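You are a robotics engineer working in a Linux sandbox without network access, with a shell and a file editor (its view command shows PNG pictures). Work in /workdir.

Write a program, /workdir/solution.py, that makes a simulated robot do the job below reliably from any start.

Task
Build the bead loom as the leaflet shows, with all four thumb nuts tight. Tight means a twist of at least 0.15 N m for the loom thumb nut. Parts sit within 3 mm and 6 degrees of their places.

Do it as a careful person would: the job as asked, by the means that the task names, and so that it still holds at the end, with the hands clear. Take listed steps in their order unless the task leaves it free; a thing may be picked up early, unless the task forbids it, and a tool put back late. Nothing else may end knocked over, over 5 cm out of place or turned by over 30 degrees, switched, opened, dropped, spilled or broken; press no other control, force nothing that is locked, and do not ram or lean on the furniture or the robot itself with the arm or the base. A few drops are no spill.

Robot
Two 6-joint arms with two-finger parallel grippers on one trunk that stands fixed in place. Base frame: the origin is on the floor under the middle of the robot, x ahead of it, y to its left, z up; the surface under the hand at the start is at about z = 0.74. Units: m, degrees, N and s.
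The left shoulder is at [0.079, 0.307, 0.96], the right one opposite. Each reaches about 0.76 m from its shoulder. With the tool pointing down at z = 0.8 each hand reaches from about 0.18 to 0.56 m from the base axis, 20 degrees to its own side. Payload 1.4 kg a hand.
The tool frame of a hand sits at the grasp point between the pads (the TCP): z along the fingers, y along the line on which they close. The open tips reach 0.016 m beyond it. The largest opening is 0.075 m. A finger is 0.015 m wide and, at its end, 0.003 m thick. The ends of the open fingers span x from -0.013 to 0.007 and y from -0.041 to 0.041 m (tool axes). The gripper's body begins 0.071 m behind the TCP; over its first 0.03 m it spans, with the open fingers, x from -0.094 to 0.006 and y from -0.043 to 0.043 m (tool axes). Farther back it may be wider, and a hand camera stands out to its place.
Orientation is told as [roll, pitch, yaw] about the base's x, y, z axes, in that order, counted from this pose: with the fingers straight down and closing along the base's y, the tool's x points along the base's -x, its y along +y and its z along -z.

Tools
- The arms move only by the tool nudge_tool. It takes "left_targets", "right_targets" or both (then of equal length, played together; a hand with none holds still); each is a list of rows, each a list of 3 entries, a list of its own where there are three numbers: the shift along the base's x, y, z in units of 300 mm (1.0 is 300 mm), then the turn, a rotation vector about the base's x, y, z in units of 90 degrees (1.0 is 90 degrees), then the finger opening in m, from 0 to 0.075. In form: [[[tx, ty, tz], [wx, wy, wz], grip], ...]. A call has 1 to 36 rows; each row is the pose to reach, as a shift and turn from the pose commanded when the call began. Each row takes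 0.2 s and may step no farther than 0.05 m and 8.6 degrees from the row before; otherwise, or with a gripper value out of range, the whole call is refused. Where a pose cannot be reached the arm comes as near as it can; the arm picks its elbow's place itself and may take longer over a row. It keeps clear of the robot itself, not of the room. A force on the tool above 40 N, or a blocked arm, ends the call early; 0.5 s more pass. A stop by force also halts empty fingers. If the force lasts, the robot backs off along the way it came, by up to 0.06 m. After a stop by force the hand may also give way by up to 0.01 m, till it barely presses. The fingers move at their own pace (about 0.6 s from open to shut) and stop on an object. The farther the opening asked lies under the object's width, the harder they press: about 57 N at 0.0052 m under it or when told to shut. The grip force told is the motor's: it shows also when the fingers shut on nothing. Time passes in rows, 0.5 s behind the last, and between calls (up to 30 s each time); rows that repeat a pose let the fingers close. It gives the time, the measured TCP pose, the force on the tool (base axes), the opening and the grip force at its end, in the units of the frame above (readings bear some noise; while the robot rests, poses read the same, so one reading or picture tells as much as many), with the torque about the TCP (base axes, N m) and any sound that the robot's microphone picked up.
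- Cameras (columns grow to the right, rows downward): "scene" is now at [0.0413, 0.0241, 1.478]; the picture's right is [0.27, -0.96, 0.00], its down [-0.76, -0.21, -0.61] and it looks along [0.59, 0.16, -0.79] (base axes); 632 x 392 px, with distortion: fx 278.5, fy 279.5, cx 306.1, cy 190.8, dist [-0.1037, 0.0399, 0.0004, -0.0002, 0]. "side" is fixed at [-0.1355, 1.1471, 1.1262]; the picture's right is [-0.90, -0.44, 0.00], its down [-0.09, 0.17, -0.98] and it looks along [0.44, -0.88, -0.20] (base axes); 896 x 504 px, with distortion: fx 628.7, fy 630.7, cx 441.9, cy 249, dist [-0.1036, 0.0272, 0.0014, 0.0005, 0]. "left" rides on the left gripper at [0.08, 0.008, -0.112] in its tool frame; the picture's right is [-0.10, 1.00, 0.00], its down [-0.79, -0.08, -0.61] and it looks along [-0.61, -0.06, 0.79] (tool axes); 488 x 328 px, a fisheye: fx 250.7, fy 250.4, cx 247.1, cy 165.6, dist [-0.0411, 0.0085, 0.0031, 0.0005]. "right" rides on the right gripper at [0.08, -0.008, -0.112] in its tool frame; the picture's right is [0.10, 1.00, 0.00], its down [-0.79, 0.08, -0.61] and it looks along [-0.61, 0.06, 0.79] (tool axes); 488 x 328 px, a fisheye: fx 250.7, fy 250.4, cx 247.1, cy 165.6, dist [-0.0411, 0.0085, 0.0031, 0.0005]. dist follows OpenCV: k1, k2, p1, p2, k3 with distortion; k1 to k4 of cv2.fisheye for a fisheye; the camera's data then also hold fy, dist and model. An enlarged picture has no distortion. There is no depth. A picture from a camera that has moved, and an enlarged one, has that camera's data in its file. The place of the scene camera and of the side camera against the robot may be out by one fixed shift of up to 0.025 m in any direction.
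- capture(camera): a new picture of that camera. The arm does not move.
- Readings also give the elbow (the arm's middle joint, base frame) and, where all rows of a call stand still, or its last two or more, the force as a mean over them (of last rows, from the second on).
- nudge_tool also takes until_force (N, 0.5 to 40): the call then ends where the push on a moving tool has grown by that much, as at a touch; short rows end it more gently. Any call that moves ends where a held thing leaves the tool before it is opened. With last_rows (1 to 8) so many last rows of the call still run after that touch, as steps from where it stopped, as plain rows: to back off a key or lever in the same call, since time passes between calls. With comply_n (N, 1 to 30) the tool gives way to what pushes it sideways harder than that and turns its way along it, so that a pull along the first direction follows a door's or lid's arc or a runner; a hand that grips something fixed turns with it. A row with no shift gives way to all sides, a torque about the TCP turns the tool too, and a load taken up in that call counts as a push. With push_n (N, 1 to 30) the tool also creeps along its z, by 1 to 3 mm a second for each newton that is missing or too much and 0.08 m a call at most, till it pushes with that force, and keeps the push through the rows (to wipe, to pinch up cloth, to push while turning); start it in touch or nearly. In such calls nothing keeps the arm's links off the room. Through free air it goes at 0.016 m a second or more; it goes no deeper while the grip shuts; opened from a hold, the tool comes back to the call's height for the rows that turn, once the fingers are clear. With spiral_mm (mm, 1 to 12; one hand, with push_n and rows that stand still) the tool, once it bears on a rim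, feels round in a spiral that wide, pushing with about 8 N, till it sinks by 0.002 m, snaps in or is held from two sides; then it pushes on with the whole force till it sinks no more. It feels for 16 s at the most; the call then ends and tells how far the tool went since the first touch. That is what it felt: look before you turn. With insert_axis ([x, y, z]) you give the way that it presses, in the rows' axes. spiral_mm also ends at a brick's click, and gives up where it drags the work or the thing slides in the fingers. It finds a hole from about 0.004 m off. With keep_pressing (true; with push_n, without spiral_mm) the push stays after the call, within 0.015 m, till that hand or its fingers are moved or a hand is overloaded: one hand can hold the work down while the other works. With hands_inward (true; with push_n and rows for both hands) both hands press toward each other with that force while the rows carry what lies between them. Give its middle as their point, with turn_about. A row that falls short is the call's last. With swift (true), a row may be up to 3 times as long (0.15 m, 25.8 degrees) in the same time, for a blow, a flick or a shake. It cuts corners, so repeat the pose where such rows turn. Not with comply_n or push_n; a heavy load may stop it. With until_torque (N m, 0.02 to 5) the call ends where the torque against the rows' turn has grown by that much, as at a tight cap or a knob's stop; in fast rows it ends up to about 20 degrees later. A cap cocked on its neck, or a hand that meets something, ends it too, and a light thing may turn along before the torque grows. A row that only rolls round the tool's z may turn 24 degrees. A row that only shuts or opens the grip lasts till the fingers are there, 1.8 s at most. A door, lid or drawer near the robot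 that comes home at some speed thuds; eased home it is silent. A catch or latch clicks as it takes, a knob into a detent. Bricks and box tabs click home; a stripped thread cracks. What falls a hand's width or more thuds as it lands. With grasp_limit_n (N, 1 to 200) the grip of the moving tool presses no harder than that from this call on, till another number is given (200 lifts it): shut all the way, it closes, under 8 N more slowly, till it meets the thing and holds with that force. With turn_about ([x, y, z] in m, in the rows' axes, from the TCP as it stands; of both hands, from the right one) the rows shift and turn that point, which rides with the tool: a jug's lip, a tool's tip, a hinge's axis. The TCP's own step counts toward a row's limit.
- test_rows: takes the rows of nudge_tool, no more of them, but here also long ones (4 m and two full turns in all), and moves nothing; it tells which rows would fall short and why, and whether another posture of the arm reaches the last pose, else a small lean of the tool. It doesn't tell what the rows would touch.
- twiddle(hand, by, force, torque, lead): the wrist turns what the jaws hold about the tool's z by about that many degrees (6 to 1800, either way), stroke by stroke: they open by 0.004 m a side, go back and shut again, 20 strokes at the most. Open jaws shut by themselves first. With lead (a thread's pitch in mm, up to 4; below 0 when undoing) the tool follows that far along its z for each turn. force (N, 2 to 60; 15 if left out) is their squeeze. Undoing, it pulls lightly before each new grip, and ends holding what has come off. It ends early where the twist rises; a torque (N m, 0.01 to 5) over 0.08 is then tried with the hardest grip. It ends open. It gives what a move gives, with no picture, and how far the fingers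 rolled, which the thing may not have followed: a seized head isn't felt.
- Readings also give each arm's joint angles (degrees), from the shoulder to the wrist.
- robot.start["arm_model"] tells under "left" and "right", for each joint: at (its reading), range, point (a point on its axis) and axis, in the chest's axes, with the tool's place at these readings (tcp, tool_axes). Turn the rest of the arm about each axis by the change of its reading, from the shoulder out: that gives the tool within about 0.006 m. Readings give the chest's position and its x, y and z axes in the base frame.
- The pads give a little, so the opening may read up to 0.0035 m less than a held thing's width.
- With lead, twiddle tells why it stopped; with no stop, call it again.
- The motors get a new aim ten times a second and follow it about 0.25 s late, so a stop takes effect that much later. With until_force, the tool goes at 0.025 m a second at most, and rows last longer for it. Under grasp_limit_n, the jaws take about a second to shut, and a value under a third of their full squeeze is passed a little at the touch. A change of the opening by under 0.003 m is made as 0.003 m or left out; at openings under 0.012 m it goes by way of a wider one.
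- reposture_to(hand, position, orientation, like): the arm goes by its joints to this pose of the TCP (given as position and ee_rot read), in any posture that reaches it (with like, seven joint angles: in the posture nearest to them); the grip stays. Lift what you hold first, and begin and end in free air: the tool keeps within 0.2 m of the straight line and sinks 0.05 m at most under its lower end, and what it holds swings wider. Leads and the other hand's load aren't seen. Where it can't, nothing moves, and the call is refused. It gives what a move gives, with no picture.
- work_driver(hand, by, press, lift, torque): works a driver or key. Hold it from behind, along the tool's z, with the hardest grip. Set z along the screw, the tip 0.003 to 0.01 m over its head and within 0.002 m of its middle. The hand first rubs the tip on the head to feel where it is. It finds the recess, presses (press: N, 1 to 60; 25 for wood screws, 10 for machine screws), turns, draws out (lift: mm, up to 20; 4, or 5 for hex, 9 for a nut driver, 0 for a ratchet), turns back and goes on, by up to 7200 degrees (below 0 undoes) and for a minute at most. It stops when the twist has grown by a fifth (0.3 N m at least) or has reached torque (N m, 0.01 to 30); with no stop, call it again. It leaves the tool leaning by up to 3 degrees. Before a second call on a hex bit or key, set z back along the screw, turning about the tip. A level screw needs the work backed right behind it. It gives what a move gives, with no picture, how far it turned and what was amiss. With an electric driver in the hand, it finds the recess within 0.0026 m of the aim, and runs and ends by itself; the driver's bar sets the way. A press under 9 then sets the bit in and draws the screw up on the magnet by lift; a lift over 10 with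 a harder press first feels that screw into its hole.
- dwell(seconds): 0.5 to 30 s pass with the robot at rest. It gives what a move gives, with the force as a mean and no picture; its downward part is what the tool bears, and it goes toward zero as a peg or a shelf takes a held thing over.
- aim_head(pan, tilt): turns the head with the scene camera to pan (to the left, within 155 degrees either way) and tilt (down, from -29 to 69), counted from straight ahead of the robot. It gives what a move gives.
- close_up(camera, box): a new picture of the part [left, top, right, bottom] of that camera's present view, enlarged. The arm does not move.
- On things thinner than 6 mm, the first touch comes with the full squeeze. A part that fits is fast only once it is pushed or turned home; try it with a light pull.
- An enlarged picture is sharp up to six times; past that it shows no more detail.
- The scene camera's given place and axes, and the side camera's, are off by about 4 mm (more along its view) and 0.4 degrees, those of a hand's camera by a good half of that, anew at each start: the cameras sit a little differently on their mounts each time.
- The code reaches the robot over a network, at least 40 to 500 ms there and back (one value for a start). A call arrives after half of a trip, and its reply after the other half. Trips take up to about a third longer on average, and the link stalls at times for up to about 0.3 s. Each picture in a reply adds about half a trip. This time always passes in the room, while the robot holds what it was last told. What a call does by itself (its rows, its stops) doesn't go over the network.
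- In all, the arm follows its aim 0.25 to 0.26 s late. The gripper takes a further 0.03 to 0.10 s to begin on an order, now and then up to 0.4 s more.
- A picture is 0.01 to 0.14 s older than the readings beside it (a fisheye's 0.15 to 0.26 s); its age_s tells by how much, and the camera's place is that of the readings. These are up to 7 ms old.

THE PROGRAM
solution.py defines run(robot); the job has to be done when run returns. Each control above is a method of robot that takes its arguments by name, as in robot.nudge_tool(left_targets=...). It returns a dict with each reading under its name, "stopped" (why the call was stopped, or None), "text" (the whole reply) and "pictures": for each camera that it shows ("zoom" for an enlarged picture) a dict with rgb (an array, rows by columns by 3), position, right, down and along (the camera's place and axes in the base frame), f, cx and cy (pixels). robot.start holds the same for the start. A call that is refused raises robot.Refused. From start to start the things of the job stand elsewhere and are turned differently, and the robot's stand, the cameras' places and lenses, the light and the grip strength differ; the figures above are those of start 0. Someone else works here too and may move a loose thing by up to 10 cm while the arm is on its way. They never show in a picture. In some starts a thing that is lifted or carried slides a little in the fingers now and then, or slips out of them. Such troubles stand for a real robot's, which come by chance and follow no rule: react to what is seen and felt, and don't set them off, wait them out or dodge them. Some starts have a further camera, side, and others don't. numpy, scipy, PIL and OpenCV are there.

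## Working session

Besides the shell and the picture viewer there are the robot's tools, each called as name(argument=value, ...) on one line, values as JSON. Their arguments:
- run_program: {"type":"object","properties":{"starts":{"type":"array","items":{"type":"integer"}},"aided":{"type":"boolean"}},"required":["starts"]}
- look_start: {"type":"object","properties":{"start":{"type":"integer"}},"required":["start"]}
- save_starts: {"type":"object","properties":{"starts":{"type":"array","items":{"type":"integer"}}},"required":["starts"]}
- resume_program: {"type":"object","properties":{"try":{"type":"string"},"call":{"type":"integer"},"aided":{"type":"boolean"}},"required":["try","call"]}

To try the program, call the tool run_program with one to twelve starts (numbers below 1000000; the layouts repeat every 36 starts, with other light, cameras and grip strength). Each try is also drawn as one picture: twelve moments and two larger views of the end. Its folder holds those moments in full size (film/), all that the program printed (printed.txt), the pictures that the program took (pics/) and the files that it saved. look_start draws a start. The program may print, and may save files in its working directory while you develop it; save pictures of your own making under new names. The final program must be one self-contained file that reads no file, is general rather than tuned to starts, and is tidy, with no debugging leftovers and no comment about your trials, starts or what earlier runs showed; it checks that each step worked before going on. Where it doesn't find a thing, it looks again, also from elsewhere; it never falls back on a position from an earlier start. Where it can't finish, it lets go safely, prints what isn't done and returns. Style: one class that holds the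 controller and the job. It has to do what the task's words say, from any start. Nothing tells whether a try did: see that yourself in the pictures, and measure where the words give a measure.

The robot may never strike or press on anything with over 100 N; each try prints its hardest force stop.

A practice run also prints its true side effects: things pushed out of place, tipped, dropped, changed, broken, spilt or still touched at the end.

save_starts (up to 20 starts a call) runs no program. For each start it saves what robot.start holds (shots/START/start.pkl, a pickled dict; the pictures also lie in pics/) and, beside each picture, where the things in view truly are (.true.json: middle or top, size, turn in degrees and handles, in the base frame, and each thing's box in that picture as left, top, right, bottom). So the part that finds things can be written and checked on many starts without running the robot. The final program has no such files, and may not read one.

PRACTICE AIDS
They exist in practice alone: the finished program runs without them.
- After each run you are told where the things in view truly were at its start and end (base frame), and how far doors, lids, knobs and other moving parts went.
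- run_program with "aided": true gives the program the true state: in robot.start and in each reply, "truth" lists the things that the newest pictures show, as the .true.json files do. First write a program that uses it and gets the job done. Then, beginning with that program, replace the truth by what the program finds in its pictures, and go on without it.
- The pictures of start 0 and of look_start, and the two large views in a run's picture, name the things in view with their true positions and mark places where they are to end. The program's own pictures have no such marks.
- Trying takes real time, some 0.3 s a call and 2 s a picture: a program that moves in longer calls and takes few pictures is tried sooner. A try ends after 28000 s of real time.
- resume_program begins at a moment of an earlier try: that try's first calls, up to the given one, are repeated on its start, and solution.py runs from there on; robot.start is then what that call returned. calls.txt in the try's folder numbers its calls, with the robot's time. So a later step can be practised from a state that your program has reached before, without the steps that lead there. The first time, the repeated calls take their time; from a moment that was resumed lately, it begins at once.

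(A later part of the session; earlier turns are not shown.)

```bash
cd /workdir; cat runs/035_start48/printed.txt | cut -c1-200 | head -40; echo; tail -30 runs/035_start48/log.txt | cut -c1-220; echo; tail -30 runs/035_start48/calls.txt | cut -c1-260
```

```text
Setback: the rail does not go into its place
Setback: the roller does not lie as it was seen
Setback: the roller left the fingers
Setback: the roller does not lie as it was seen
Setback: the roller does not lie as it was seen
Setback: the roller does not lie as it was seen
Setback: the roller does not lie as it was seen
Setback: the comb left the fingers
Setback: there is no way to take the comb
Setback: there is no way to take the comb
Setback: there is no way to take the comb
Setback: the block left the fingers
Setback: the block does not lie as it was seen
Setback: the block does not lie as it was seen
Setback: the block does not lie as it was seen
Setback: the block does not lie as it was seen
Setback: the block does not lie as it was seen
Setback: the block does not lie as it was seen
Setback: the block does not go into its place
Setback: the block left the fingers
Setback: the block does not lie as it was seen
Setback: row 1 steps farther than a row can; nothing moved
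Setback: row 1 steps farther than a row can; nothing moved
Setback: row 1 steps farther than a row can; nothing moved
Setback: row 1 steps farther than a row can; nothing moved
Setback: row 1 steps farther than a row can; nothing moved
Setback: row 1 steps farther than a row can; nothing moved
Setback: row 1 steps farther than a row can; nothing moved
Setback: row 1 steps farther than a row can; nothing moved
Setback: row 1 steps farther than a row can; nothing moved
Setback: row 1 steps farther than a row can; nothing moved
Setback: row 1 steps farther than a row can; nothing moved
Setback: row 1 steps farther than a row can; nothing moved
Setback: row 1 steps farther than a row can; nothing moved
Setback: row 1 steps farther than a row can; nothing moved
Setback: row 1 steps farther than a row can; nothing moved
Setback: row 1 steps farther than a row can; nothing moved
Setback: row 1 steps farther than a row can; nothing moved
Setback: row 1 steps farther than a row can; nothing moved
Setback: row 1 steps farther than a row can; nothing moved

[625]   settle 2 [-0.9  0.7  0.4 -0.1  0.1 -0. ]
[626]   dip 15 in -4.3 [-0.9 -2.4] [0.1, 1.0, 1.5]
[627]   stop {'until_force': 8} stopped in row 5 (right hand): the force on the tool changed
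[628]   stop {'until_force': 8} stopped in row 5 (right hand): the force on the tool changed
[628]   feel 24.1 [-0.4  0.6 24.1  0.2 -0.   0.3] [-1.3, -0.9, -0.8]
[629]   held s0.45 n107 [-0.2  0.   0.1 -0.   0.6 -0. ]
[629]   world s0.36 n306 [-0.2  0.3 -0.4 -0.1 -0.1  0.1]
[0]   sits False [-0.4 -1.9 21.4] [0.3 0.3 0.2]
[632]   held s0.50 n108 [-0.1  0.  -0.1 -0.   0.7  0. ]
[632]   world s0.47 n180 [-0.8  0.3  0.6 -1.2  0.3  0.1]
[634]   feel 1.4 [-0.3  0.2  1.3  0.1  0.2  0.1] [-0.4, 0.6, -0.4]
[636] SETBACK RuntimeError('the block does not go into its place')
[643] SURVEY t 1342 15 base [451.5  -1.5 748.5] [  1.4  -0.1 -91. ] gone [] new []
[643] CARRY block [ 540. -360.  740.] -> 1 right cost 0.1 tilt 5 grasp [-2.6  0.  18.3] q [-8. 62. 60. 51. -0.  9.] [25. 55. 59. 61.  3. 65.]
[645]   world s0.55 n208 [-0.7 -0.3  0.4  0.3  1.1  0.6]
[645]   near s0.57 n91 [ 0.2  0.  -0.4 -0.  -0.1 -0. ]
[646]   settle 1 [-0.9  0.1  0.8  0.1  0.1  0.2]
[647]   feel 0.4 [-1.5  0.2  0.3 -0.  -0.   0.1] [-1.1, 0.2, 1.3]
[647]   settle 0 [-1.5  0.2  0.3 -0.  -0.   0.1]
[648]   shut [0.017]
[650] DROP block4 1
[652]   shut [0.0]
[652] SKIP block
[652] SETBACK RuntimeError('the block left the fingers')
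[659] SURVEY t 1374 14 base [451.5  -1.4 748.4] [  1.4  -0.1 -91. ] gone [('block', None)] new ['block[ 568.5 -128.5  750.1]m0.80']
[659] CARRY block [ 568.5 -128.5  750.1] -> 1 right cost 0.8 tilt 5 grasp [-16.6   0.   -6.6] q [  10.   64.   57.   57.    4. -100.] [  13.   47.   76.   53.    4. -103.]
[661]   world s0.34 n278 [-0.3  1.9 -0.3 -0.   0.5  0.1]
[661]   near s0.16 n93 [-0.1  1.   0.  -0.   0.   0.9]
[661] SETBACK RuntimeError('the block does not lie as it was seen')
[661] END 275 MB 351 s cpu

632 1330.8 s close_up
633 1332.6 s nudge_tool
634 1334.2 s nudge_tool
635 1335.3 s nudge_tool
636 1337.1 s nudge_tool
637 1341.8 s nudge_tool
638 1342.1 s close_up
639 1342.5 s close_up
640 1342.9 s close_up
641 1343.3 s close_up
642 1343.8 s close_up
643 1344.2 s close_up
644 1354.5 s nudge_tool
645 1354.8 s close_up
646 1356.8 s nudge_tool
647 1358.8 s nudge_tool
648 1360.0 s nudge_tool
649 1361.2 s nudge_tool
650 1365.8 s nudge_tool
651 1367.0 s nudge_tool
652 1368.2 s nudge_tool
653 1373.5 s nudge_tool
654 1373.8 s close_up
655 1374.2 s close_up
656 1374.7 s close_up
657 1375.1 s close_up
658 1375.5 s close_up
659 1375.9 s close_up
660 1386.9 s nudge_tool
661 1387.2 s close_up
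```

```bash
cd /workdir; cat src/a_geom.py; tail -25 runs/035_start48/motion.txt | cut -c1-260
```

```text
"""Builds the bead loom in the leaflet's order.

The head camera finds the board, the base and the loose parts by fitting their outlines. The hand
cameras refine each grasp and each placing, and their sightings calibrate the arms. A part that lies
too far out or the wrong way up is first set down somewhere better.

Lengths are in metres, except in the outlines of parts and fingers (millimetres). Angles are degrees.
"""
from types import SimpleNamespace as Record

import cv2
import numpy as np
from numpy.linalg import inv, norm
from scipy.ndimage import distance_transform_edt, gaussian_filter1d
from scipy.optimize import least_squares
from scipy.spatial import ConvexHull
from scipy.spatial.distance import cdist
from scipy.spatial.transform import Rotation

MM = 1e-3
DEG = np.pi / 180
X, Y, Z = np.eye(3)


# ---------------------------------------------------------------------------------------- poses

def unit(v):
    return v / (norm(v, axis=-1, keepdims=True) + 1e-12)


def pose(rotation=np.eye(3), position=(0, 0, 0)):
    """One 4x4 pose, or a stack of them."""
    rotation, position = np.asarray(rotation), np.asarray(position)
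    T = np.zeros(np.broadcast_shapes(rotation.shape[:-2], position.shape[:-1]) + (4, 4))
    T[..., :3, :3], T[..., :3, 3], T[..., 3, 3] = rotation, position, 1
    return T


def turn(axis, degrees):
    """The pose (or stack of poses) of a turn about an axis through the origin."""
    K = np.cross(np.eye(3), axis)
    a = np.asarray(degrees)[..., None, None] * DEG
    return pose(np.eye(3) + np.sin(a) * K + (1 - np.cos(a)) * K @ K)


def at_mm(x, y, z):
    return pose(position=np.array([x, y, z]) * MM)


def shifted(T, shift):
    return pose(T[..., :3, :3], T[..., :3, 3] + shift)


def moved(T, step):
    """T shifted by step[:3] and turned on the spot by the rotation vector step[3:]."""
    return pose(Rotation.from_rotvec(step[3:]).as_matrix() @ T[:3, :3], T[:3, 3] + step[:3])


def step_to(T, goal):
    """The step that moves T to goal."""
    return np.r_[goal[:3, 3] - T[:3, 3], Rotation.from_matrix(goal[:3, :3] @ T[:3, :3].T).as_rotvec()]


def apply(T, points):
    return np.asarray(points) @ np.swapaxes(T[..., :3, :3], -1, -2) + T[..., None, :3, 3]


def point(T, p):
    return T[..., :3, :3] @ p + T[..., :3, 3]


def angle(a, b):
    return np.arccos(np.clip((a * b).sum(-1), -1, 1)) / DEG


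def aligning(a, b):
    """The least rotation that takes the direction a to b."""
    axis = np.cross(a, b)
    if norm(axis) < 1e-6:
        axis = np.cross(a, Y if abs(a[1]) < .9 else X)
    return turn(unit(axis), angle(a, b))


def spread(shift_mm, turn_degrees):
    """Standard deviations of a pose along and about the world's axes."""
    return np.r_[np.ones(3) * shift_mm * MM, np.ones(3) * turn_degrees * DEG]


# --------------------------------------------------------------------------------------- shapes
# A shape has edge samples and convex solids. A sample is a row: point, step along the edge, the
# normals of the two faces that meet there, and whether it only shows as an outline (a round wall).

def shape(edges=(), solids=()):
    return Record(edges=np.vstack([np.zeros((0, 13)), *edges]), solids=list(solids))


def join(*shapes):
    return shape([s.edges for s in shapes], [body for s in shapes for body in s.solids])


def placed(s, T):
    e, back = s.edges, inv(T)
    turned = (e[:, 3:12].reshape(-1, 3, 3) @ T[:3, :3].T).reshape(-1, 9)
    return shape([np.c_[apply(T, e[:, :3]), turned, e[:, 12]]],
                 [Record(points=apply(T, b.points), planes=b.planes @ back) for b in s.solids])


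def solid(points):
    points = np.array(points, float) * MM
    return Record(points=points, planes=np.unique(ConvexHull(points).equations.round(7), axis=0))


def box(xs, ys, zs):
    return solid([(x, y, z) for x in xs for y in ys for z in zs])


def edge(a, b, normal1, normal2, step, outline_only=False):
    a, b = np.array(a, float), np.array(b, float)
    n = max(1, int(norm(b - a) / step + .37))
    points = a + np.outer((np.arange(n) + .5) / n, b - a)
    return np.c_[points * MM, np.tile(np.r_[(b - a) / n * MM, normal1, normal2, outline_only], (n, 1))]


def prism(outline, half_width, step):
    """The edges of an outline in x and z (anticlockwise), drawn out along y."""
    corners = np.array(outline, float)
    ahead = np.roll(corners, -1, 0)
    way = unit(ahead - corners)
    normals = np.c_[way[:, 1], np.zeros(len(way)), -way[:, 0]]
    edges = []
    for i, ((x, z), (x2, z2)) in enumerate(zip(corners, ahead)):
        edges.append(edge((x, -half_width, z), (x, half_width, z), normals[i], normals[i - 1], step))
        for side in (-1, 1):
            y = side * half_width
            edges.append(edge((x, y, z), (x2, y, z2), normals[i], side * Y, step))
    return shape(edges)


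def brick(half_length, half_width, bottom, top, step):
    outline = [(-half_length, bottom), (half_length, bottom), (half_length, top), (-half_length, top)]
    body = box((-half_length, half_length), (-half_width, half_width), (bottom, top))
    return join(prism(outline, half_width, step), shape(solids=[body]))


def lathe(profile, step, at=(0, 0, 0), rims=None, walls=True):
    """A profile of (radius, z) turned about z; rims picks the corners that show as circles."""
    profile = np.array(profile, float)
    way = unit(np.diff(profile, axis=0))
    normals = np.c_[way[:, 1], -way[:, 0]]
    edges, solids = [], []

    def around(a, rz):
        return np.stack([rz[0] * np.cos(a), rz[0] * np.sin(a), rz[1] + 0 * a], -1)

    for i in range(1, len(profile) - 1) if rims is None else rims:
        length = 2 * np.pi * profile[i, 0]
        n = max(12, int(length / step + .37))
        a = np.arange(n) * 2 * np.pi / n
        edges.append(np.c_[(around(a, profile[i]) + at) * MM, around(a + np.pi / 2, (length / n * MM, 0)),
                           around(a, normals[i - 1]), around(a, normals[i]), np.zeros(n)])
    for low, high, normal in zip(profile, profile[1:], normals):
        if walls and normal[0] > .5 and high[1] - low[1] > 2:
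            edges += [edge(around(a, low) + at, around(a, high) + at, around(a - 5 * DEG, normal),
                           around(a + 5 * DEG, normal), step, True) for a in np.arange(0, 360, 10) * DEG]
            a = np.arange(0, 360, 22.5) * DEG
            solids.append(solid(np.vstack([around(a, low), around(a, high)]) + at))
    return shape(edges, solids)


def pin(x, y, foot, top, radius):
    return lathe([(0, foot), (radius, foot), (radius, top - 1), (radius - 1, top), (0, top)], 1.5, (x, y, 0), (3,))


def hole(x, z, radius, facing=1):
    """The mouth of a hole along z, in a face that looks up (1) or down (-1)."""
    mouth = lathe([(radius + 9, 0), (radius + .6, 0), (radius, -.6), (radius, -9)], 1, walls=False)
    return placed(mouth, at_mm(x, 0, z) @ turn(X, 90 - 90 * facing))


620 -1 1 1 6 0.004668 -0.000769 -0.078114 0.001916 -0.004358 -2e-06 0.5015 -0.1202 0.845 0.2 -25.9 -0.6 0.1 -1.0 -0.2
621 -1 1 1 7 -0.001055 -0.003345 -0.097555 -0.001859 0.004193 -2e-06 0.5011 -0.1196 0.845 0.2 -25.9 -0.7 -0.2 -1.2 0.6
623 -1 0 1 2 0.001978 0.001991 0.039987 0.001829 -0.004112 1e-06 0.4969 -0.1213 0.8492 -0.4 -24.7 -0.5 0.2 -0.7 -1.2
624 -1 0 1 2 0.018168 -0.023892 0.003286 0.003095 -0.00561 -0.000895 0.502 -0.1257 0.8527 -0.1 -25.5 -0.8 0.3 0.0 -1.1
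625 -1 0 1 2 -0.004931 -0.005442 -0.012028 -0.0019 0.005306 0.000301 0.5017 -0.1267 0.8523 -0.2 -25.4 -0.8 -1.1 -1.3 0.5
626 -1 0 1 4 -0.00443 -0.00063 -0.044409 -0.003287 0.006755 -0.000221 0.5032 -0.1261 0.8446 -0.1 -25.3 -0.8 0.1 1.0 1.5
627 -1 1 1 6 0.006245 0.000776 -0.077889 -5.3e-05 0.000643 -3e-05 0.5041 -0.1258 0.8449 0.1 -25.6 -0.8 1.6 0.8 1.1
628 -1 1 1 6 -0.000965 -0.003744 -0.095278 -0.001811 0.004234 -2e-06 0.5034 -0.1251 0.8445 0.1 -25.3 -0.5 -1.3 -0.9 -0.8
630 -1 0 1 2 0.001868 0.002124 0.040805 0.001774 -0.004144 1e-06 0.5004 -0.1267 0.8495 -0.4 -24.2 -0.3 0.6 0.2 -0.9
631 -1 0 1 17 0.090906 -0.794996 -0.246455 0.020057 0.009073 -0.993179 0.5339 -0.3634 0.7856 1.0 -23.2 -90.4 1.0 -0.5 0.3
633 -1 0 1 2 -0.008026 0.015114 -0.042618 -0.013526 0.004575 0.013181 0.5297 -0.3606 0.7721 0.4 -24.3 -89.3 1.0 0.0 0.5
634 -1 0 1 4 0.001701 -0.000745 -0.043966 -0.000688 -0.003224 -0.003328 0.5301 -0.3609 0.7604 0.5 -24.3 -89.3 -0.4 0.6 -0.4
635 -1 0 0 1 0 0 0 0 0 0 0.5298 -0.3613 0.7592 0.7 -24.3 -89.5 1.1 0.8 -0.2
636 -1 0 0 5 0.00959 0.048337 0.198848 0.000449 -0.010591 -0.000462 0.529 -0.3461 0.8097 0.6 -24.4 -89.3 -0.5 -0.1 -0.5
637 -1 0 0 19 -1.071833 -0.287605 0.608197 0.22831 0.158611 0.656666 0.209 -0.4332 1.0 -0.8 -0.9 -29.7 1.0 -0.4 1.1
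644 -1 0 0 21 1.054291 0.215355 -0.626698 -0.015425 -0.05533 0.337918 0.53 -0.3695 0.8121 -0.8 -6.2 0.9 0.0 0.4 -0.1
646 -1 0 0 3 -0.000647 -0.002478 -0.112492 -0.003152 0.011079 -0.001949 0.5279 -0.3699 0.7797 -0.7 -5.1 0.9 -1.1 0.4 0.9
647 -1 0 0 6 -5.5e-05 9.7e-05 -0.06808 -0.000543 -0.000674 -0.001108 0.527 -0.3693 0.7593 -0.8 -5.2 0.9 -1.1 0.2 1.3
648 -1 0 0 1 0 0 0 0 0 0 0.5268 -0.3694 0.7589 -0.9 -5.2 0.9 2.0 -1.0 1.5
649 -1 0 1 2 0.014757 -0.001264 0.09388 0.002895 -0.009329 -0.00147 0.5272 -0.3699 0.7765 -0.7 -5.0 0.4 3.1 -0.8 -1.1
650 -1 0 1 19 -0.051282 0.813318 0.288681 -0.029883 -0.018333 0.993026 0.5148 -0.1261 0.8682 -3.0 -5.1 90.1 1.7 0.8 0.3
651 -1 0 0 1 0 0 0 0 0 0 0.5141 -0.1265 0.8675 -3.0 -5.1 90.1 2.9 0.8 0.4
652 -1 0 0 1 0 0 0 0 0 0 0.514 -0.1263 0.8675 -3.0 -5.1 90.1 0.6 0.1 -0.2
653 -1 0 0 22 -1.021721 -1.023612 0.433296 0.003013 0.056743 -1.327004 0.2093 -0.4321 1.0014 -1.1 -1.2 -28.8 1.8 -0.1 0.3
660 -1 0 0 20 1.165006 0.924912 -0.604435 0.080162 0.004793 -0.667959 0.5574 -0.1551 0.8266 2.2 4.8 -89.4 -0.4 -0.2 -0.2
```

```bash
cd /workdir; cat src/e_plan.py
```

```text
# ----------------------------------------------------------------------------------------- arms
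# Joint angles: shoulder yaw, shoulder pitch, elbow, wrist pitch, wrist swing, roll. An arm is a
# record with its side, its calibration (error), and a local correction from the last look (drift).

DOWN = np.diag([-1., 1, -1, 1])
UPPER_ARM, FOREARM, WRIST, TOOL = .264, np.array([.245, 0, .06]), .0741, np.array([.044, 0, .1662])
JOINT_LIMITS = np.array([[-100, 100], [-80, 110], [33, 165], [-84, 84], [-84, 84], [-113, 113]])
JOINT_FRICTION = np.array([.24, .42, .21, .23, .18, .17])  # how far each joint stays behind its aim
JOINT_PLAY = np.array([.11, 0, 0, 0, 0, 0])  # the part of that which the readings do not show
ELBOW_STEP = 6  # the most that the elbow is asked to turn in one row
PLINTH_FRONT, PLINTH_TOP = .157, .843  # the plate on which the arms stand
HAND_BALLS = np.array([(80, 0, -112, 33), (-56, 0, -60, 73), (-44, 0, -173, 42)]) * MM  # what has to keep off it


def attitude(position, yaw, tilt=0):
    """The tool there, pointing down or tilted away from its wrist."""
    return shifted(turn(Z, yaw) @ turn(Y, -tilt) @ DOWN, position)


def shoulder(side):
    return np.array([.06, .3 * side, .96])


def forward(side, q):
    yaw, pitch, elbow, wrist, swing, roll = np.moveaxis(q, -1, 0)
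    T = pose(position=shoulder(side)) @ turn(Z, yaw) @ at_mm(20, 0, 0) @ turn(Y, pitch) @ pose(position=Z * UPPER_ARM)
    T = T @ turn(Y, elbow - 90) @ pose(position=FOREARM) @ turn(Y, wrist - 90) @ pose(position=-Z * WRIST)
    return T @ turn(X, swing) @ turn(Z, roll) @ DOWN @ pose(position=TOOL)


def inverse(side, T, least_bend=0):
    """The joint angles for tool poses; the tool falls short where the elbow would have to be straighter."""
    w = point(T, -TOOL) - shoulder(side)
    yaw = np.arctan2(w[..., 1], w[..., 0])
    M = turn(Z, -yaw / DEG) @ T @ DOWN
    lean = np.arctan2(M[..., 0, 2], M[..., 2, 2])
    out, up = np.hypot(w[..., 0], w[..., 1]) - .02 + WRIST * np.sin(lean), w[..., 2] + WRIST * np.cos(lean)
    lower = norm(FOREARM)
    cosine = (out ** 2 + up ** 2 - UPPER_ARM ** 2 - lower ** 2) / (2 * UPPER_ARM * lower)
    bend = np.arccos(np.clip(cosine, -1, np.cos(least_bend * DEG)))
    pitch = np.arctan2(out, up) - np.arctan2(lower * np.sin(bend), UPPER_ARM + lower * np.cos(bend))
    elbow = bend + np.arctan2(FOREARM[2], FOREARM[0])
    swing, roll = -np.arcsin(np.clip(M[..., 1, 2], -1, 1)), np.arctan2(M[..., 1, 0], M[..., 1, 1])
    return np.stack([yaw, pitch, elbow, lean + np.pi - pitch - elbow, swing, roll], -1) / DEG


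def calibrated(side, q, error):
    return shifted(forward(side, q + error[:6]), error[6:9] * MM)


def tool_at(arm, q):
    """Where the tool truly is at these readings."""
    return arm.drift @ calibrated(arm.side, q, arm.error)


def joints_for(arm, T):
    """The readings at which the tool truly is at T."""
    q = inverse(arm.side, shifted(inv(arm.drift) @ T, -arm.error[6:9] * MM), least_bend=17)
    return q - arm.error[:6]


def strain(q):
    """A cost that grows toward the joints' limits and the plinth, and is infinite beyond them."""
    balls = apply(forward(1, q), HAND_BALLS[:, :3])
    gaps = norm(np.maximum(balls[..., ::2] - [PLINTH_FRONT, PLINTH_TOP], 0), axis=-1) - HAND_BALLS[:, 3]
    margin = np.concatenate([np.minimum(q - JOINT_LIMITS[:, 0], JOINT_LIMITS[:, 1] - q) / 18, gaps / .02], -1)
    return np.where(margin.min(-1) < 0, np.inf, (np.clip(1 - margin, 0, 1) ** 2).sum(-1))


def calibrate(arm):
    """Fits the joints' offsets and the arm's place to all its sightings."""
    q, seen, roots = (np.array(column) for column in zip(*arm.sightings))
    usual = np.array([1.2, 1.2, 1.2, 4, 4, 4, 15, 15, 10])

    def misfit(error):
        T = calibrated(arm.side, q, error)
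        turns = Rotation.from_matrix(seen[:, :3, :3] @ np.swapaxes(T[:, :3, :3], 1, 2)).as_rotvec()
        steps = np.c_[seen[:, :3, 3] - T[:, :3, 3], turns]
        return np.r_[error / usual, (roots @ steps[..., None]).ravel()]

    arm.error = least_squares(misfit, arm.error, loss="soft_l1", x_scale=usual).x


def sighting(q, T, information):
    """A look's verdict on the tool's pose, weighted by what it showed and by what the model leaves out."""
    values, vectors = np.linalg.eigh(information * np.outer(spread(1, .3), spread(1, .3)))
    values = np.maximum(values, 0)
    return q, T, np.sqrt(values / (1 + values))[:, None] * vectors.T / spread(1, .3)


# ------------------------------------------------------------------------------------- planning

CELL = .002
GRID = np.stack(np.meshgrid(np.arange(.1, 1, CELL), np.arange(-.8, .8, CELL), [BOARD_TOP], indexing="ij"), -1)[:, :, 0]
MARGINS = ((1, np.inf), (2, 1.5), (3, .5), (5, .2))  # cells to keep around obstacles, and the cost of not doing so
DETOUR = 3.
STUD_OPENING, NUT_OPENING = .03, .032


def cells_of(points):
    index = np.rint((points[..., :2] - GRID[0, 0, :2]) / CELL).astype(int)
    return np.clip(index[..., 0], 0, GRID.shape[0] - 1), np.clip(index[..., 1], 0, GRID.shape[1] - 1)


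def paint(heights, solids):
    """Raises the height map to the tops of the solids."""
    for body in solids:
        rows, columns = cells_of(np.array([body.points.min(0), body.points.max(0)]))
        window = np.s_[rows[0]:rows[1] + 1, columns[0]:columns[1] + 1]
        slope = np.where(np.abs(body.planes[:, 2]) < 1e-6, 1e-6, body.planes[:, 2])
        z = -(GRID[window][..., :2] @ body.planes[:, :2].T + body.planes[:, 3]) / slope
        top, bottom = z[..., slope > 0].min(-1), z[..., slope < 0].max(-1)
        heights[window] = np.maximum(heights[window], np.where(top >= bottom, top, 0))


def obstacles(scene, without=None):
    """The height of all that stands on the table, plain and with each of the margins around it."""
    heights = np.where(scene.cloth, TABLE_TOP + .04, TABLE_TOP).astype(np.float32)
    heights[inside_board(scene.board, GRID) > -MM] = BOARD_TOP
    heights[GRID[..., 0] < PLINTH_FRONT] = PLINTH_TOP
    heights[GRID[..., 1] < scene.board[1, 3] - BOARD_LENGTH / 2 - .17] = 2
    paint(heights, solids_of(scene, without)[len(BOARD.solids):])
    if scene.leaflet is not None:
        paint(heights, placed(shape(solids=[solid([(x, y, z) for x in (-212, 212) for y, z in
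                                                   ((0, 0), (150, 260), (250, 0))])]), scene.leaflet).solids)
    return Record(heights=heights, widened=[widened(heights, cells) for cells, _ in MARGINS])


def crowding(around, points):
    """The cost of each set of points for being near obstacles."""
    cells, z = cells_of(points), points[..., 2] - .8 * MM
    cost = np.zeros(points.shape[:-2])
    for heights, (_, penalty) in zip(around.widened, MARGINS):
        cost += np.where((z < heights[cells]).any(-1), penalty, 0)
    return cost


def way_out(tools, rise):
    """From grasps: up between the neighbours, then back along the fingers."""
    closing = tools[..., :3, 1]
    above = shifted(tools, rise * unit(Z - closing * closing[..., 2:]))
    return [tools, above, shifted(above, -.035 * tools[..., :3, 2])]


def pose_costs(arm, way):
    """The cost of tool poses for their slant and for the strain on the arm along their way."""
    slant, askew = angle(way[0][:, :3, 2], -Z), np.abs(90 - angle(way[0][:, :3, 1], Z))
    cost = np.where((slant < 66) & (askew < 42), .6 * (slant / 45) ** 2 + .3 * (askew / 30) ** 2, np.inf)
    i = np.flatnonzero(np.isfinite(cost))
    cost[i] += np.max([strain(joints_for(arm, tools[i])) for tools in way], axis=0, initial=0)
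    for T in arm.mishaps:
        unlike = ((way[0][i, :3] - T[:3]) ** 2 / [.4, .4, .4, .03 ** 2]).sum((1, 2))
        cost[i] += 1.5 * np.exp(-unlike)
    return cost


def way_crowding(around, way, openings):
    return np.max([crowding(around, apply(tools, hand_points(openings))) for tools in way], axis=0)


def best_grasps(arm, k, T, around, way_from, rooms, among=None):
    """For each of the kind's grasps, the best of the part's same-looking poses to use it on.

    rooms lists how far the fingers stand open, as shares of the grasp's usual room, with a cost for each.
    """
    g = k.grasps
    among = np.arange(len(g.tools)) if among is None else among
    poses = T @ k.same
    way = way_from((poses[:, None] @ g.tools[among]).reshape(-1, 4, 4))
    reach = pose_costs(arm, way).reshape(len(poses), len(among))
    best = Record(costs=np.full(len(g.tools), np.inf), poses=np.zeros_like(g.tools), openings=g.widths.copy())
    for turns in np.argsort(reach, axis=0):
        for share, extra in rooms:
            least = reach[turns, np.arange(len(among))] + extra
            j = np.flatnonzero(least < best.costs[among])
            if len(j):
                i, openings = among[j], np.minimum(g.widths[among[j]] + 2 * share * g.rooms[among[j]], .075)
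                near = [tools[turns[j] * len(among) + j] for tools in way[:2]]
                costs = least[j] + way_crowding(around, near, openings)
                better = costs < best.costs[i]
                i, j = i[better], j[better]
                best.costs[i], best.poses[i], best.openings[i] = costs[better], poses[turns[j]], openings[better]
    return best


def rise_for(scene, k, T):
    """How far a part has to go straight up to come free."""
    points = apply(inv(scene.base) @ T, k.shape.edges[::5, :3])
    on_loom = (np.abs(points[:, :2].mean(0)) < [.15, .092]).all()
    return max(.02, .083 - points[:, 2].min()) if on_loom else .02


def pick_options(arm, scene, k, T, around, among=None):
    rise = rise_for(scene, k, T)
    return best_grasps(arm, k, T, around, lambda tools: way_out(tools, rise), ((1, 0), (.55, .5)), among)


def rough_picks(arm, k, T, around, picks):
    """Adds grasps that meet a small part askew, so that it has to turn into line as the fingers close."""
    middle, across_part = point(T, k.middle), np.flatnonzero(k.grasps.widths < .03)
    for yaw in (0, -15, 15, -30, 30) if k.round_about is not Z else (0,):
        for roll in (0, -15, 15, -30, 30):
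            nudge = turn(Z, yaw) @ turn(T[:3, 0] if k.round_about is not Z else unit(np.cross(T[:3, 2] + MM, Z)), roll)
            turned = shifted(nudge @ shifted(T, -middle), middle)
            other = best_grasps(arm, k, turned, around, lambda tools: way_out(tools, .02), ((1.2, 0), (.85, .5)),
                                across_part if abs(yaw) > 20 or roll else None)
            costs = other.costs + 1 + (yaw / 20) ** 2 + (roll / 18) ** 2
            better = costs < picks.costs
            picks.costs[better], picks.poses[better] = costs[better], other.poses[better]
            picks.openings[better] = other.openings[better]


def place_options(arm, scene, k, place, around):
    """The grasps with which a part can be put in that place. A strong slant blurs what the camera sees of it."""
    goal, lift = scene.base @ k.places[place], scene.base[:3, 2] * (k.entry + .006)
    seats = best_grasps(arm, k, goal, around, lambda tools: [tools, shifted(tools, lift)], ((.6, 0),))
    seats.costs += (angle((seats.poses @ k.grasps.tools)[:, :3, 2], -Z) / 38) ** 4
    return seats


def set_down_attitudes(k, rest, i):
    """Poses in which grasp i can leave the part in that rest at height zero, each with a cost."""
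    up, tolerance = rest
    G, seen = k.grasps.tools[i], set()
    for u in k.same[:, :3, :3] @ up:
        key = tuple(np.round(u @ G[:3, :3], 2))
        if abs(key[1]) < .1 and key[2] < -.1 and key not in seen:
            seen.add(key)
            for lean in np.unique(-np.sign(key[0]) * tolerance * np.array([0, .5, 1])):
                T = aligning(u, Z) @ turn(G[:3, 1], lean)
                T = shifted(T, -point(T, k.middle) * [1, 1, 0] - Z * apply(T, k.shape.edges[:, :3])[:, 2].min())
                if apply(T @ G, hand_points(k.grasps.widths[i]))[:, 2].min() > 1.2 * MM:
                    yield T, abs(lean) / 20 + .6 * (angle((T @ G)[:3, 2], -Z) / 45) ** 2


def righted(k, T, up):
    """The pose in which a part comes to rest when it is let go at a slight lean."""
    ups, points = (T @ k.same)[:, :3, :3] @ up, apply(T, k.shape.edges[:, :3])
    foot = points[points[:, 2].argmin()]
    return shifted(aligning(ups[ups[:, 2].argmax()], Z) @ shifted(T, -foot), foot)


def free_room(scene, around, keep_clear):
    """How far each cell is from anything but bare board, or anything but bare table beside the board."""
    local = np.abs(apply(inv(scene.board), GRID.reshape(-1, 3))).reshape(GRID.shape)
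    beside = scene.table & (local[..., 0] < BOARD_LENGTH / 2 + .11) & (local[..., 1] < BOARD_WIDTH / 2 + .02)
    levels = (np.abs(around.heights - BOARD_TOP) < 1e-4, beside & (around.heights < TABLE_TOP + 1e-4))
    return sum(cv2.distanceTransform((level & ~keep_clear).astype(np.uint8), cv2.DIST_L2, 3) for level in levels) * CELL


def set_downs(arm, k, picks, rest, around, room, most):
    """The best few moves that leave the part in that rest on a free spot, unlike each other."""
    g = k.grasps
    ways = sorted(((picks.costs[i] + g.costs[i] + cost, i, T) for i in np.flatnonzero(np.isfinite(picks.costs))
                   for T, cost in set_down_attitudes(k, rest, i)), key=lambda way: way[0])[:6]
    spots = np.dstack([GRID[..., :2], around.heights])[::10, ::10][room[::10, ::10] > .016]
    out = norm((spots - shoulder(arm.side))[:, :2], axis=1)
    spots, out = spots[(out > .25) & (out < .56)], out[(out > .25) & (out < .56)]
    yaws, options = turn(Z, np.arange(0, 360, 15)), []
    for cost, i, T in ways:
        goals = shifted((yaws @ T)[:, None], spots).reshape(-1, 4, 4)
        outline = k.shape.edges[::max(1, len(k.shape.edges) // 40), :3]
        free = room[cells_of(apply(goals, outline))].min(1)
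        costs = cost + np.tile(((out - .39) / .15) ** 2, len(yaws)) + np.clip(1 - free / .035, 0, 1) * 1.5
        costs, goals = costs[free > .007], goals[free > .007]
        way = way_out(goals @ g.tools[i], .02)
        costs += pose_costs(arm, way) - .6 * (angle((T @ g.tools[i])[:3, 2], -Z) / 45) ** 2
        j = np.argsort(costs)[:300]
        costs = costs[j] + way_crowding(around, [way[0][j]], g.widths[i] + 2 * g.rooms[i])
        options += [(c, i, goal) for c, goal in zip(costs, goals[j]) if np.isfinite(c)]
    moves = []
    for cost, i, goal in sorted(options, key=lambda option: option[0]):
        taken = [other.goal @ g.tools[other.grasp] for other in moves]
        if all(norm(step_to(goal @ g.tools[i], tool) / spread(90, 40)) > 1 for tool in taken):
            moves.append(Record(arm=arm, grasp=i, start=picks.poses[i], opening=picks.openings[i], goal=goal,
                                end=righted(k, goal, rest[0]), place=None, cost=cost))
        if len(moves) == most:
            break
    return moves


def plan_move(arms, scene, part, places, keep_clear, detours=3):
    """The next move that takes the part toward one of the places: there, or to a spot on the way."""
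    k, around = KINDS[part.kind], obstacles(scene, part)
    seats = {(arm.name, place): place_options(arm, scene, k, place, around) for arm in arms for place in places}
    room = free_room(scene, around, keep_clear)

    def search(T, left, may_stay):
        moves = [Record(cost=np.inf)]
        picks = {arm.name: pick_options(arm, scene, k, T, around) for arm in arms}
        for arm in arms:
            pick = picks[arm.name]
            for place in places:
                seat = seats[arm.name, place]
                costs = pick.costs + seat.costs + k.grasps.costs
                i = costs.argmin()
                moves.append(Record(arm=arm, grasp=i, start=pick.poses[i], opening=pick.openings[i],
                                    goal=seat.poses[i], place=place, cost=costs[i]))
        now = rest_of(k, T)
        if left == detours > 0 and k.size < .03 and min(pick.costs.min() for pick in picks.values()) > 3:
            for arm in arms:
                rough_picks(arm, k, T, around, picks[arm.name])
        for rest in range(now + may_stay):
            if left and min(move.cost for move in moves) > (DETOUR + 1.5) * (rest + 1) + 1:
                ways = [move for arm in arms
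                        for move in set_downs(arm, k, picks[arm.name], k.rests[rest], around, room, 3)]
                for move in sorted(ways, key=lambda way: way.cost)[:4 if rest == 0 else 2]:
                    move.cost += DETOUR + search(move.end, left - 1, rest == 0 and rest < now).cost
                    moves.append(move)
        return min(moves, key=lambda move: move.cost)

    return search(part.T, detours, True)


def plan_retreat(scene, part, move):
    """The move that leaves a part, held as for that move, upright on a free spot; None if there is none."""
    k, around = KINDS[part.kind], obstacles(scene, part)
    held = Record(costs=np.where(np.arange(len(k.grasps.tools)) == move.grasp, 0, np.inf),
                  poses={move.grasp: move.start}, openings={move.grasp: move.opening})
    room = free_room(scene, around, loom_zone(scene.base))
    return next(iter(set_downs(move.arm, k, held, k.rests[0], around, room, 1)), None)


def footprint(s, poses, margin):
    """The cells within margin of the ground that a shape covers on a straight way through these poses."""
    cells = np.stack(cells_of(apply(np.array(poses), s.edges[:, :3]).reshape(-1, 3))[::-1], -1)
    mask = cv2.fillConvexPoly(np.zeros(GRID.shape[:2], np.uint8), cv2.convexHull(cells.astype(np.int32)), 1)
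    return widened(mask, round(margin / CELL)) > 0


def loom_zone(base):
    """Where nothing should be set down: close to the loom or behind it."""
    return footprint(BASE, [base, shifted(base, .3 * X)], .025)


def farthest_reach(base):
    """How far the nearer arm has to reach for the hardest place, counted as for a nut."""
    places = apply(base, np.c_[STUDS + [PEG, RING], np.zeros(6)] * MM)
    out = np.min([norm((places - shoulder(side))[:, :2], axis=1) for side in (-1, 1)], axis=0)
    return max(out[:4].max(), out[4:].max() - .035)


def plan_base(scene):
    """Where the base has to go for all its places to be in reach, its way there, and the parts in that way."""
    rim = scene.board[0, 3] - BOARD_WIDTH / 2
    heading = turn(Z, 90 * np.sign(scene.base[1, 0]))
    loose = [(part, cells_of(apply(part.T, KINDS[part.kind].shape.edges[::3, :3])))
             for part in scene.parts if part.place is None]
    options = []
    for x in np.arange(.435, .49, .01):
        for y in np.arange(-.06, .061, .01):
            goal = shifted(heading, [x, y, BOARD_TOP])
            if farthest_reach(goal) < .523:
                sweep = footprint(BASE, [scene.base, goal], .01) & ~footprint(BASE, [scene.base], .004)
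                sweep |= footprint(BASE, [goal], .014)
                in_way = [part for part, cells in loose if sweep[cells].any()]
                overhang = max(rim - apply(goal, np.c_[STUDS, np.zeros(4)] * MM)[:, 0].min(), rim + .04 - x, 0)
                cost = (max(farthest_reach(goal) - .49, 0) / .02) ** 2 + (overhang / .01) ** 2
                cost += sum(1 + 25 * KINDS[part.kind].size for part in in_way) + 3 * norm(step_to(scene.base, goal)[:3])
                options.append(Record(goal=goal, sweep=sweep, in_way=in_way, cost=cost))
    return min(options, key=lambda option: option.cost)


def plan_aside(arms, scene, part, shift):
    """The move that takes a part out of the base's way, to a spot from which it can go on later."""
    k, around = KINDS[part.kind], obstacles(scene, part)
    keep_clear = widened(shift.sweep.astype(np.uint8), 5).astype(bool) | loom_zone(shift.goal)
    room, now = free_room(scene, around, keep_clear), rest_of(k, part.T)
    later = Record(**{**vars(scene), "base": shift.goal, "parts": [p for p in scene.parts if p is not part]})
    moves = [Record(cost=np.inf)]
    for arm in arms:
        picks = pick_options(arm, scene, k, part.T, around)
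        if picks.costs.min() > 3 and k.size < .03:
            rough_picks(arm, k, part.T, around, picks)
        for rest in range(now + 1):
            for move in set_downs(arm, k, picks, k.rests[rest], around, room, 2):
                there = Record(**{**vars(part), "T": move.end})
                onward = plan_move(arms, later, there, range(len(k.places)), keep_clear, 0).cost
                move.cost += min(onward, DETOUR + 4) + DETOUR * rest
                moves.append(move)
    return min(moves, key=lambda move: move.cost)


def over_stud(base, stud, height, depth, yaws, tilt):
    """Tool poses that close on a stud's axis at that height, with the tips depth beyond it (mm)."""
    centre = point(base, np.r_[stud, height] * MM)
    return attitude(centre, yaws, tilt) @ pose(position=Z * depth * MM - FINGERTIP)


def plan_handles(arms, scene, goal):
    """For each arm, the grasp on one of the two nearer studs by which it carries the base."""
    def where(stud):
        return point(scene.base, np.r_[stud, 0] * MM)

    pair = min((STUDS[:2], STUDS[2:]), key=lambda studs: where(np.mean(studs, axis=0))[0])
    around, grasps = obstacles(scene), []
    square = np.arctan(-scene.base[0, 0] / scene.base[1, 0]) / DEG
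    for arm in arms:
        stud = max(pair, key=lambda stud: arm.side * where(stud)[1])
        yaws = square - arm.side * np.arange(-10, 41, 10)
        tools = np.vstack([over_stud(scene.base, stud, height, depth, yaws, tilt)
                           for height, depth in ((50, 10), (68, 6), (74, 4)) for tilt in range(0, 61, 5)])
        way, later = way_out(tools, .03), way_out(goal @ inv(scene.base) @ tools, .03)
        costs = pose_costs(arm, way + later) + way_crowding(around, way[:1], STUD_OPENING) + 20 * tools[:, 2, 3]
        grasps.append(tools[costs.argmin()] if np.isfinite(costs.min()) else None)
    return grasps


def lifted_base(T, hands, base):
    """A pose of the base, raised and tipped up behind so that its feet clear the board's rim though it sags."""
    between = point(T @ inv(base), hands)
    tipped = turn(Y, -55 * (T[0, 3] - between[0])) @ shifted(T, -between)
    return shifted(tipped, between + .017 * Z)


def plan_strokes(arms, scene, nut):
    """The arm and the longest clockwise run of tool poses in which its fingers can turn the nut."""
    around, yaws = obstacles(scene, nut), np.arange(180, -181, -5)
    options = []
    for arm in arms:
        for tilt in range(0, 41, 5):
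            tools = over_stud(scene.base, STUDS[nut.place], 74.5 + tilt / 20, 6, yaws, tilt)
            costs = pose_costs(arm, way_out(tools, .015)[:2]) + way_crowding(around, [tools], NUT_OPENING)
            for elbow, extra in ((50, 0), (38, 2)):
                free = np.r_[False, np.isfinite(costs) & (joints_for(arm, tools)[:, 2] > elbow), False]
                for first, last in np.flatnonzero(np.diff(free)).reshape(-1, 2):
                    spare = max(0, last - first - 37) // 2
                    stroke = np.s_[first + spare:last - spare]
                    options.append((160 / len(tools[stroke]) + costs[stroke].mean() + extra, arm, tools[stroke]))
    return min(options, key=lambda option: option[0], default=(0, None, ()))[1:]


def spaced(side, stops, shift=.042, degrees=7.2):
    """Rows of joint angles that lead through the stops in steps no longer than these."""
    rows = []
    for a, b in zip(stops, stops[1:]):
        T = forward(side, np.linspace(a, b, 13))
        turns = Rotation.from_matrix(T[1:, :3, :3] @ np.swapaxes(T[:-1, :3, :3], 1, 2)).magnitude() / DEG
        longest = max(norm(np.diff(T[:, :3, 3], axis=0), axis=1).max() / shift, turns.max() / degrees)
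        rows += list(np.linspace(a, b, int(max(12 * longest, abs(b - a)[2] / ELBOW_STEP)) + 2)[1:])
    return np.array(rows)


def straight(start, goal, shift):
    """Poses on the straight way to goal, at most that shift apart."""
    step = step_to(start, goal)
    n = int(max(norm(step[:3]) / shift, norm(step[3:]) / DEG / 6)) + 1
    return np.array([moved(start, step * (i + 1) / n) for i in range(n)])


def raised(arm, T, points, level, pull):
    """Joint angles that lift the points to that level, nearer to the shoulder by pull or as far as needed."""
    lift = level - apply(T, points)[:, 2].min()
    inward = unit((shoulder(arm.side) - T[:3, 3]) * [1, 1, 0])
    if lift <= 0:
        return joints_for(arm, T)
    q = joints_for(arm, shifted(T, Z * lift + np.outer(pull + np.arange(0, .2, .01), inward)))
    return np.clip(q[np.argmax(q[:, 2] > 38)], *JOINT_LIMITS.T)


def route(arm, around, q, goal, points):
    """Stops on a way to the goal on which the points, given in the tool's frame, stay well above everything."""
    options = []
    for pull in (0, .05, .1):
        for level in np.arange(.85 if arm.load is None else .81, 1, .03):
            stops = [q, *[raised(arm, T, points, level, pull) for T in (tool_at(arm, q), goal)], joints_for(arm, goal)]
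            way = apply(tool_at(arm, np.vstack([q, spaced(arm.side, stops, .01, 3)])), points)
            gaps = (way[..., 2] - around.widened[-1][cells_of(way)]).min(1)
            wanted = np.min([gaps[end] - .002 + .4 * norm(way - way[end], axis=-1).min(1) for end in (0, -1)], axis=0)
            options.append(((np.minimum(wanted, .02) - gaps).max(), stops))
            if options[-1][0] <= 0:
                return stops
    return min(options, key=lambda option: option[0])[1]
```

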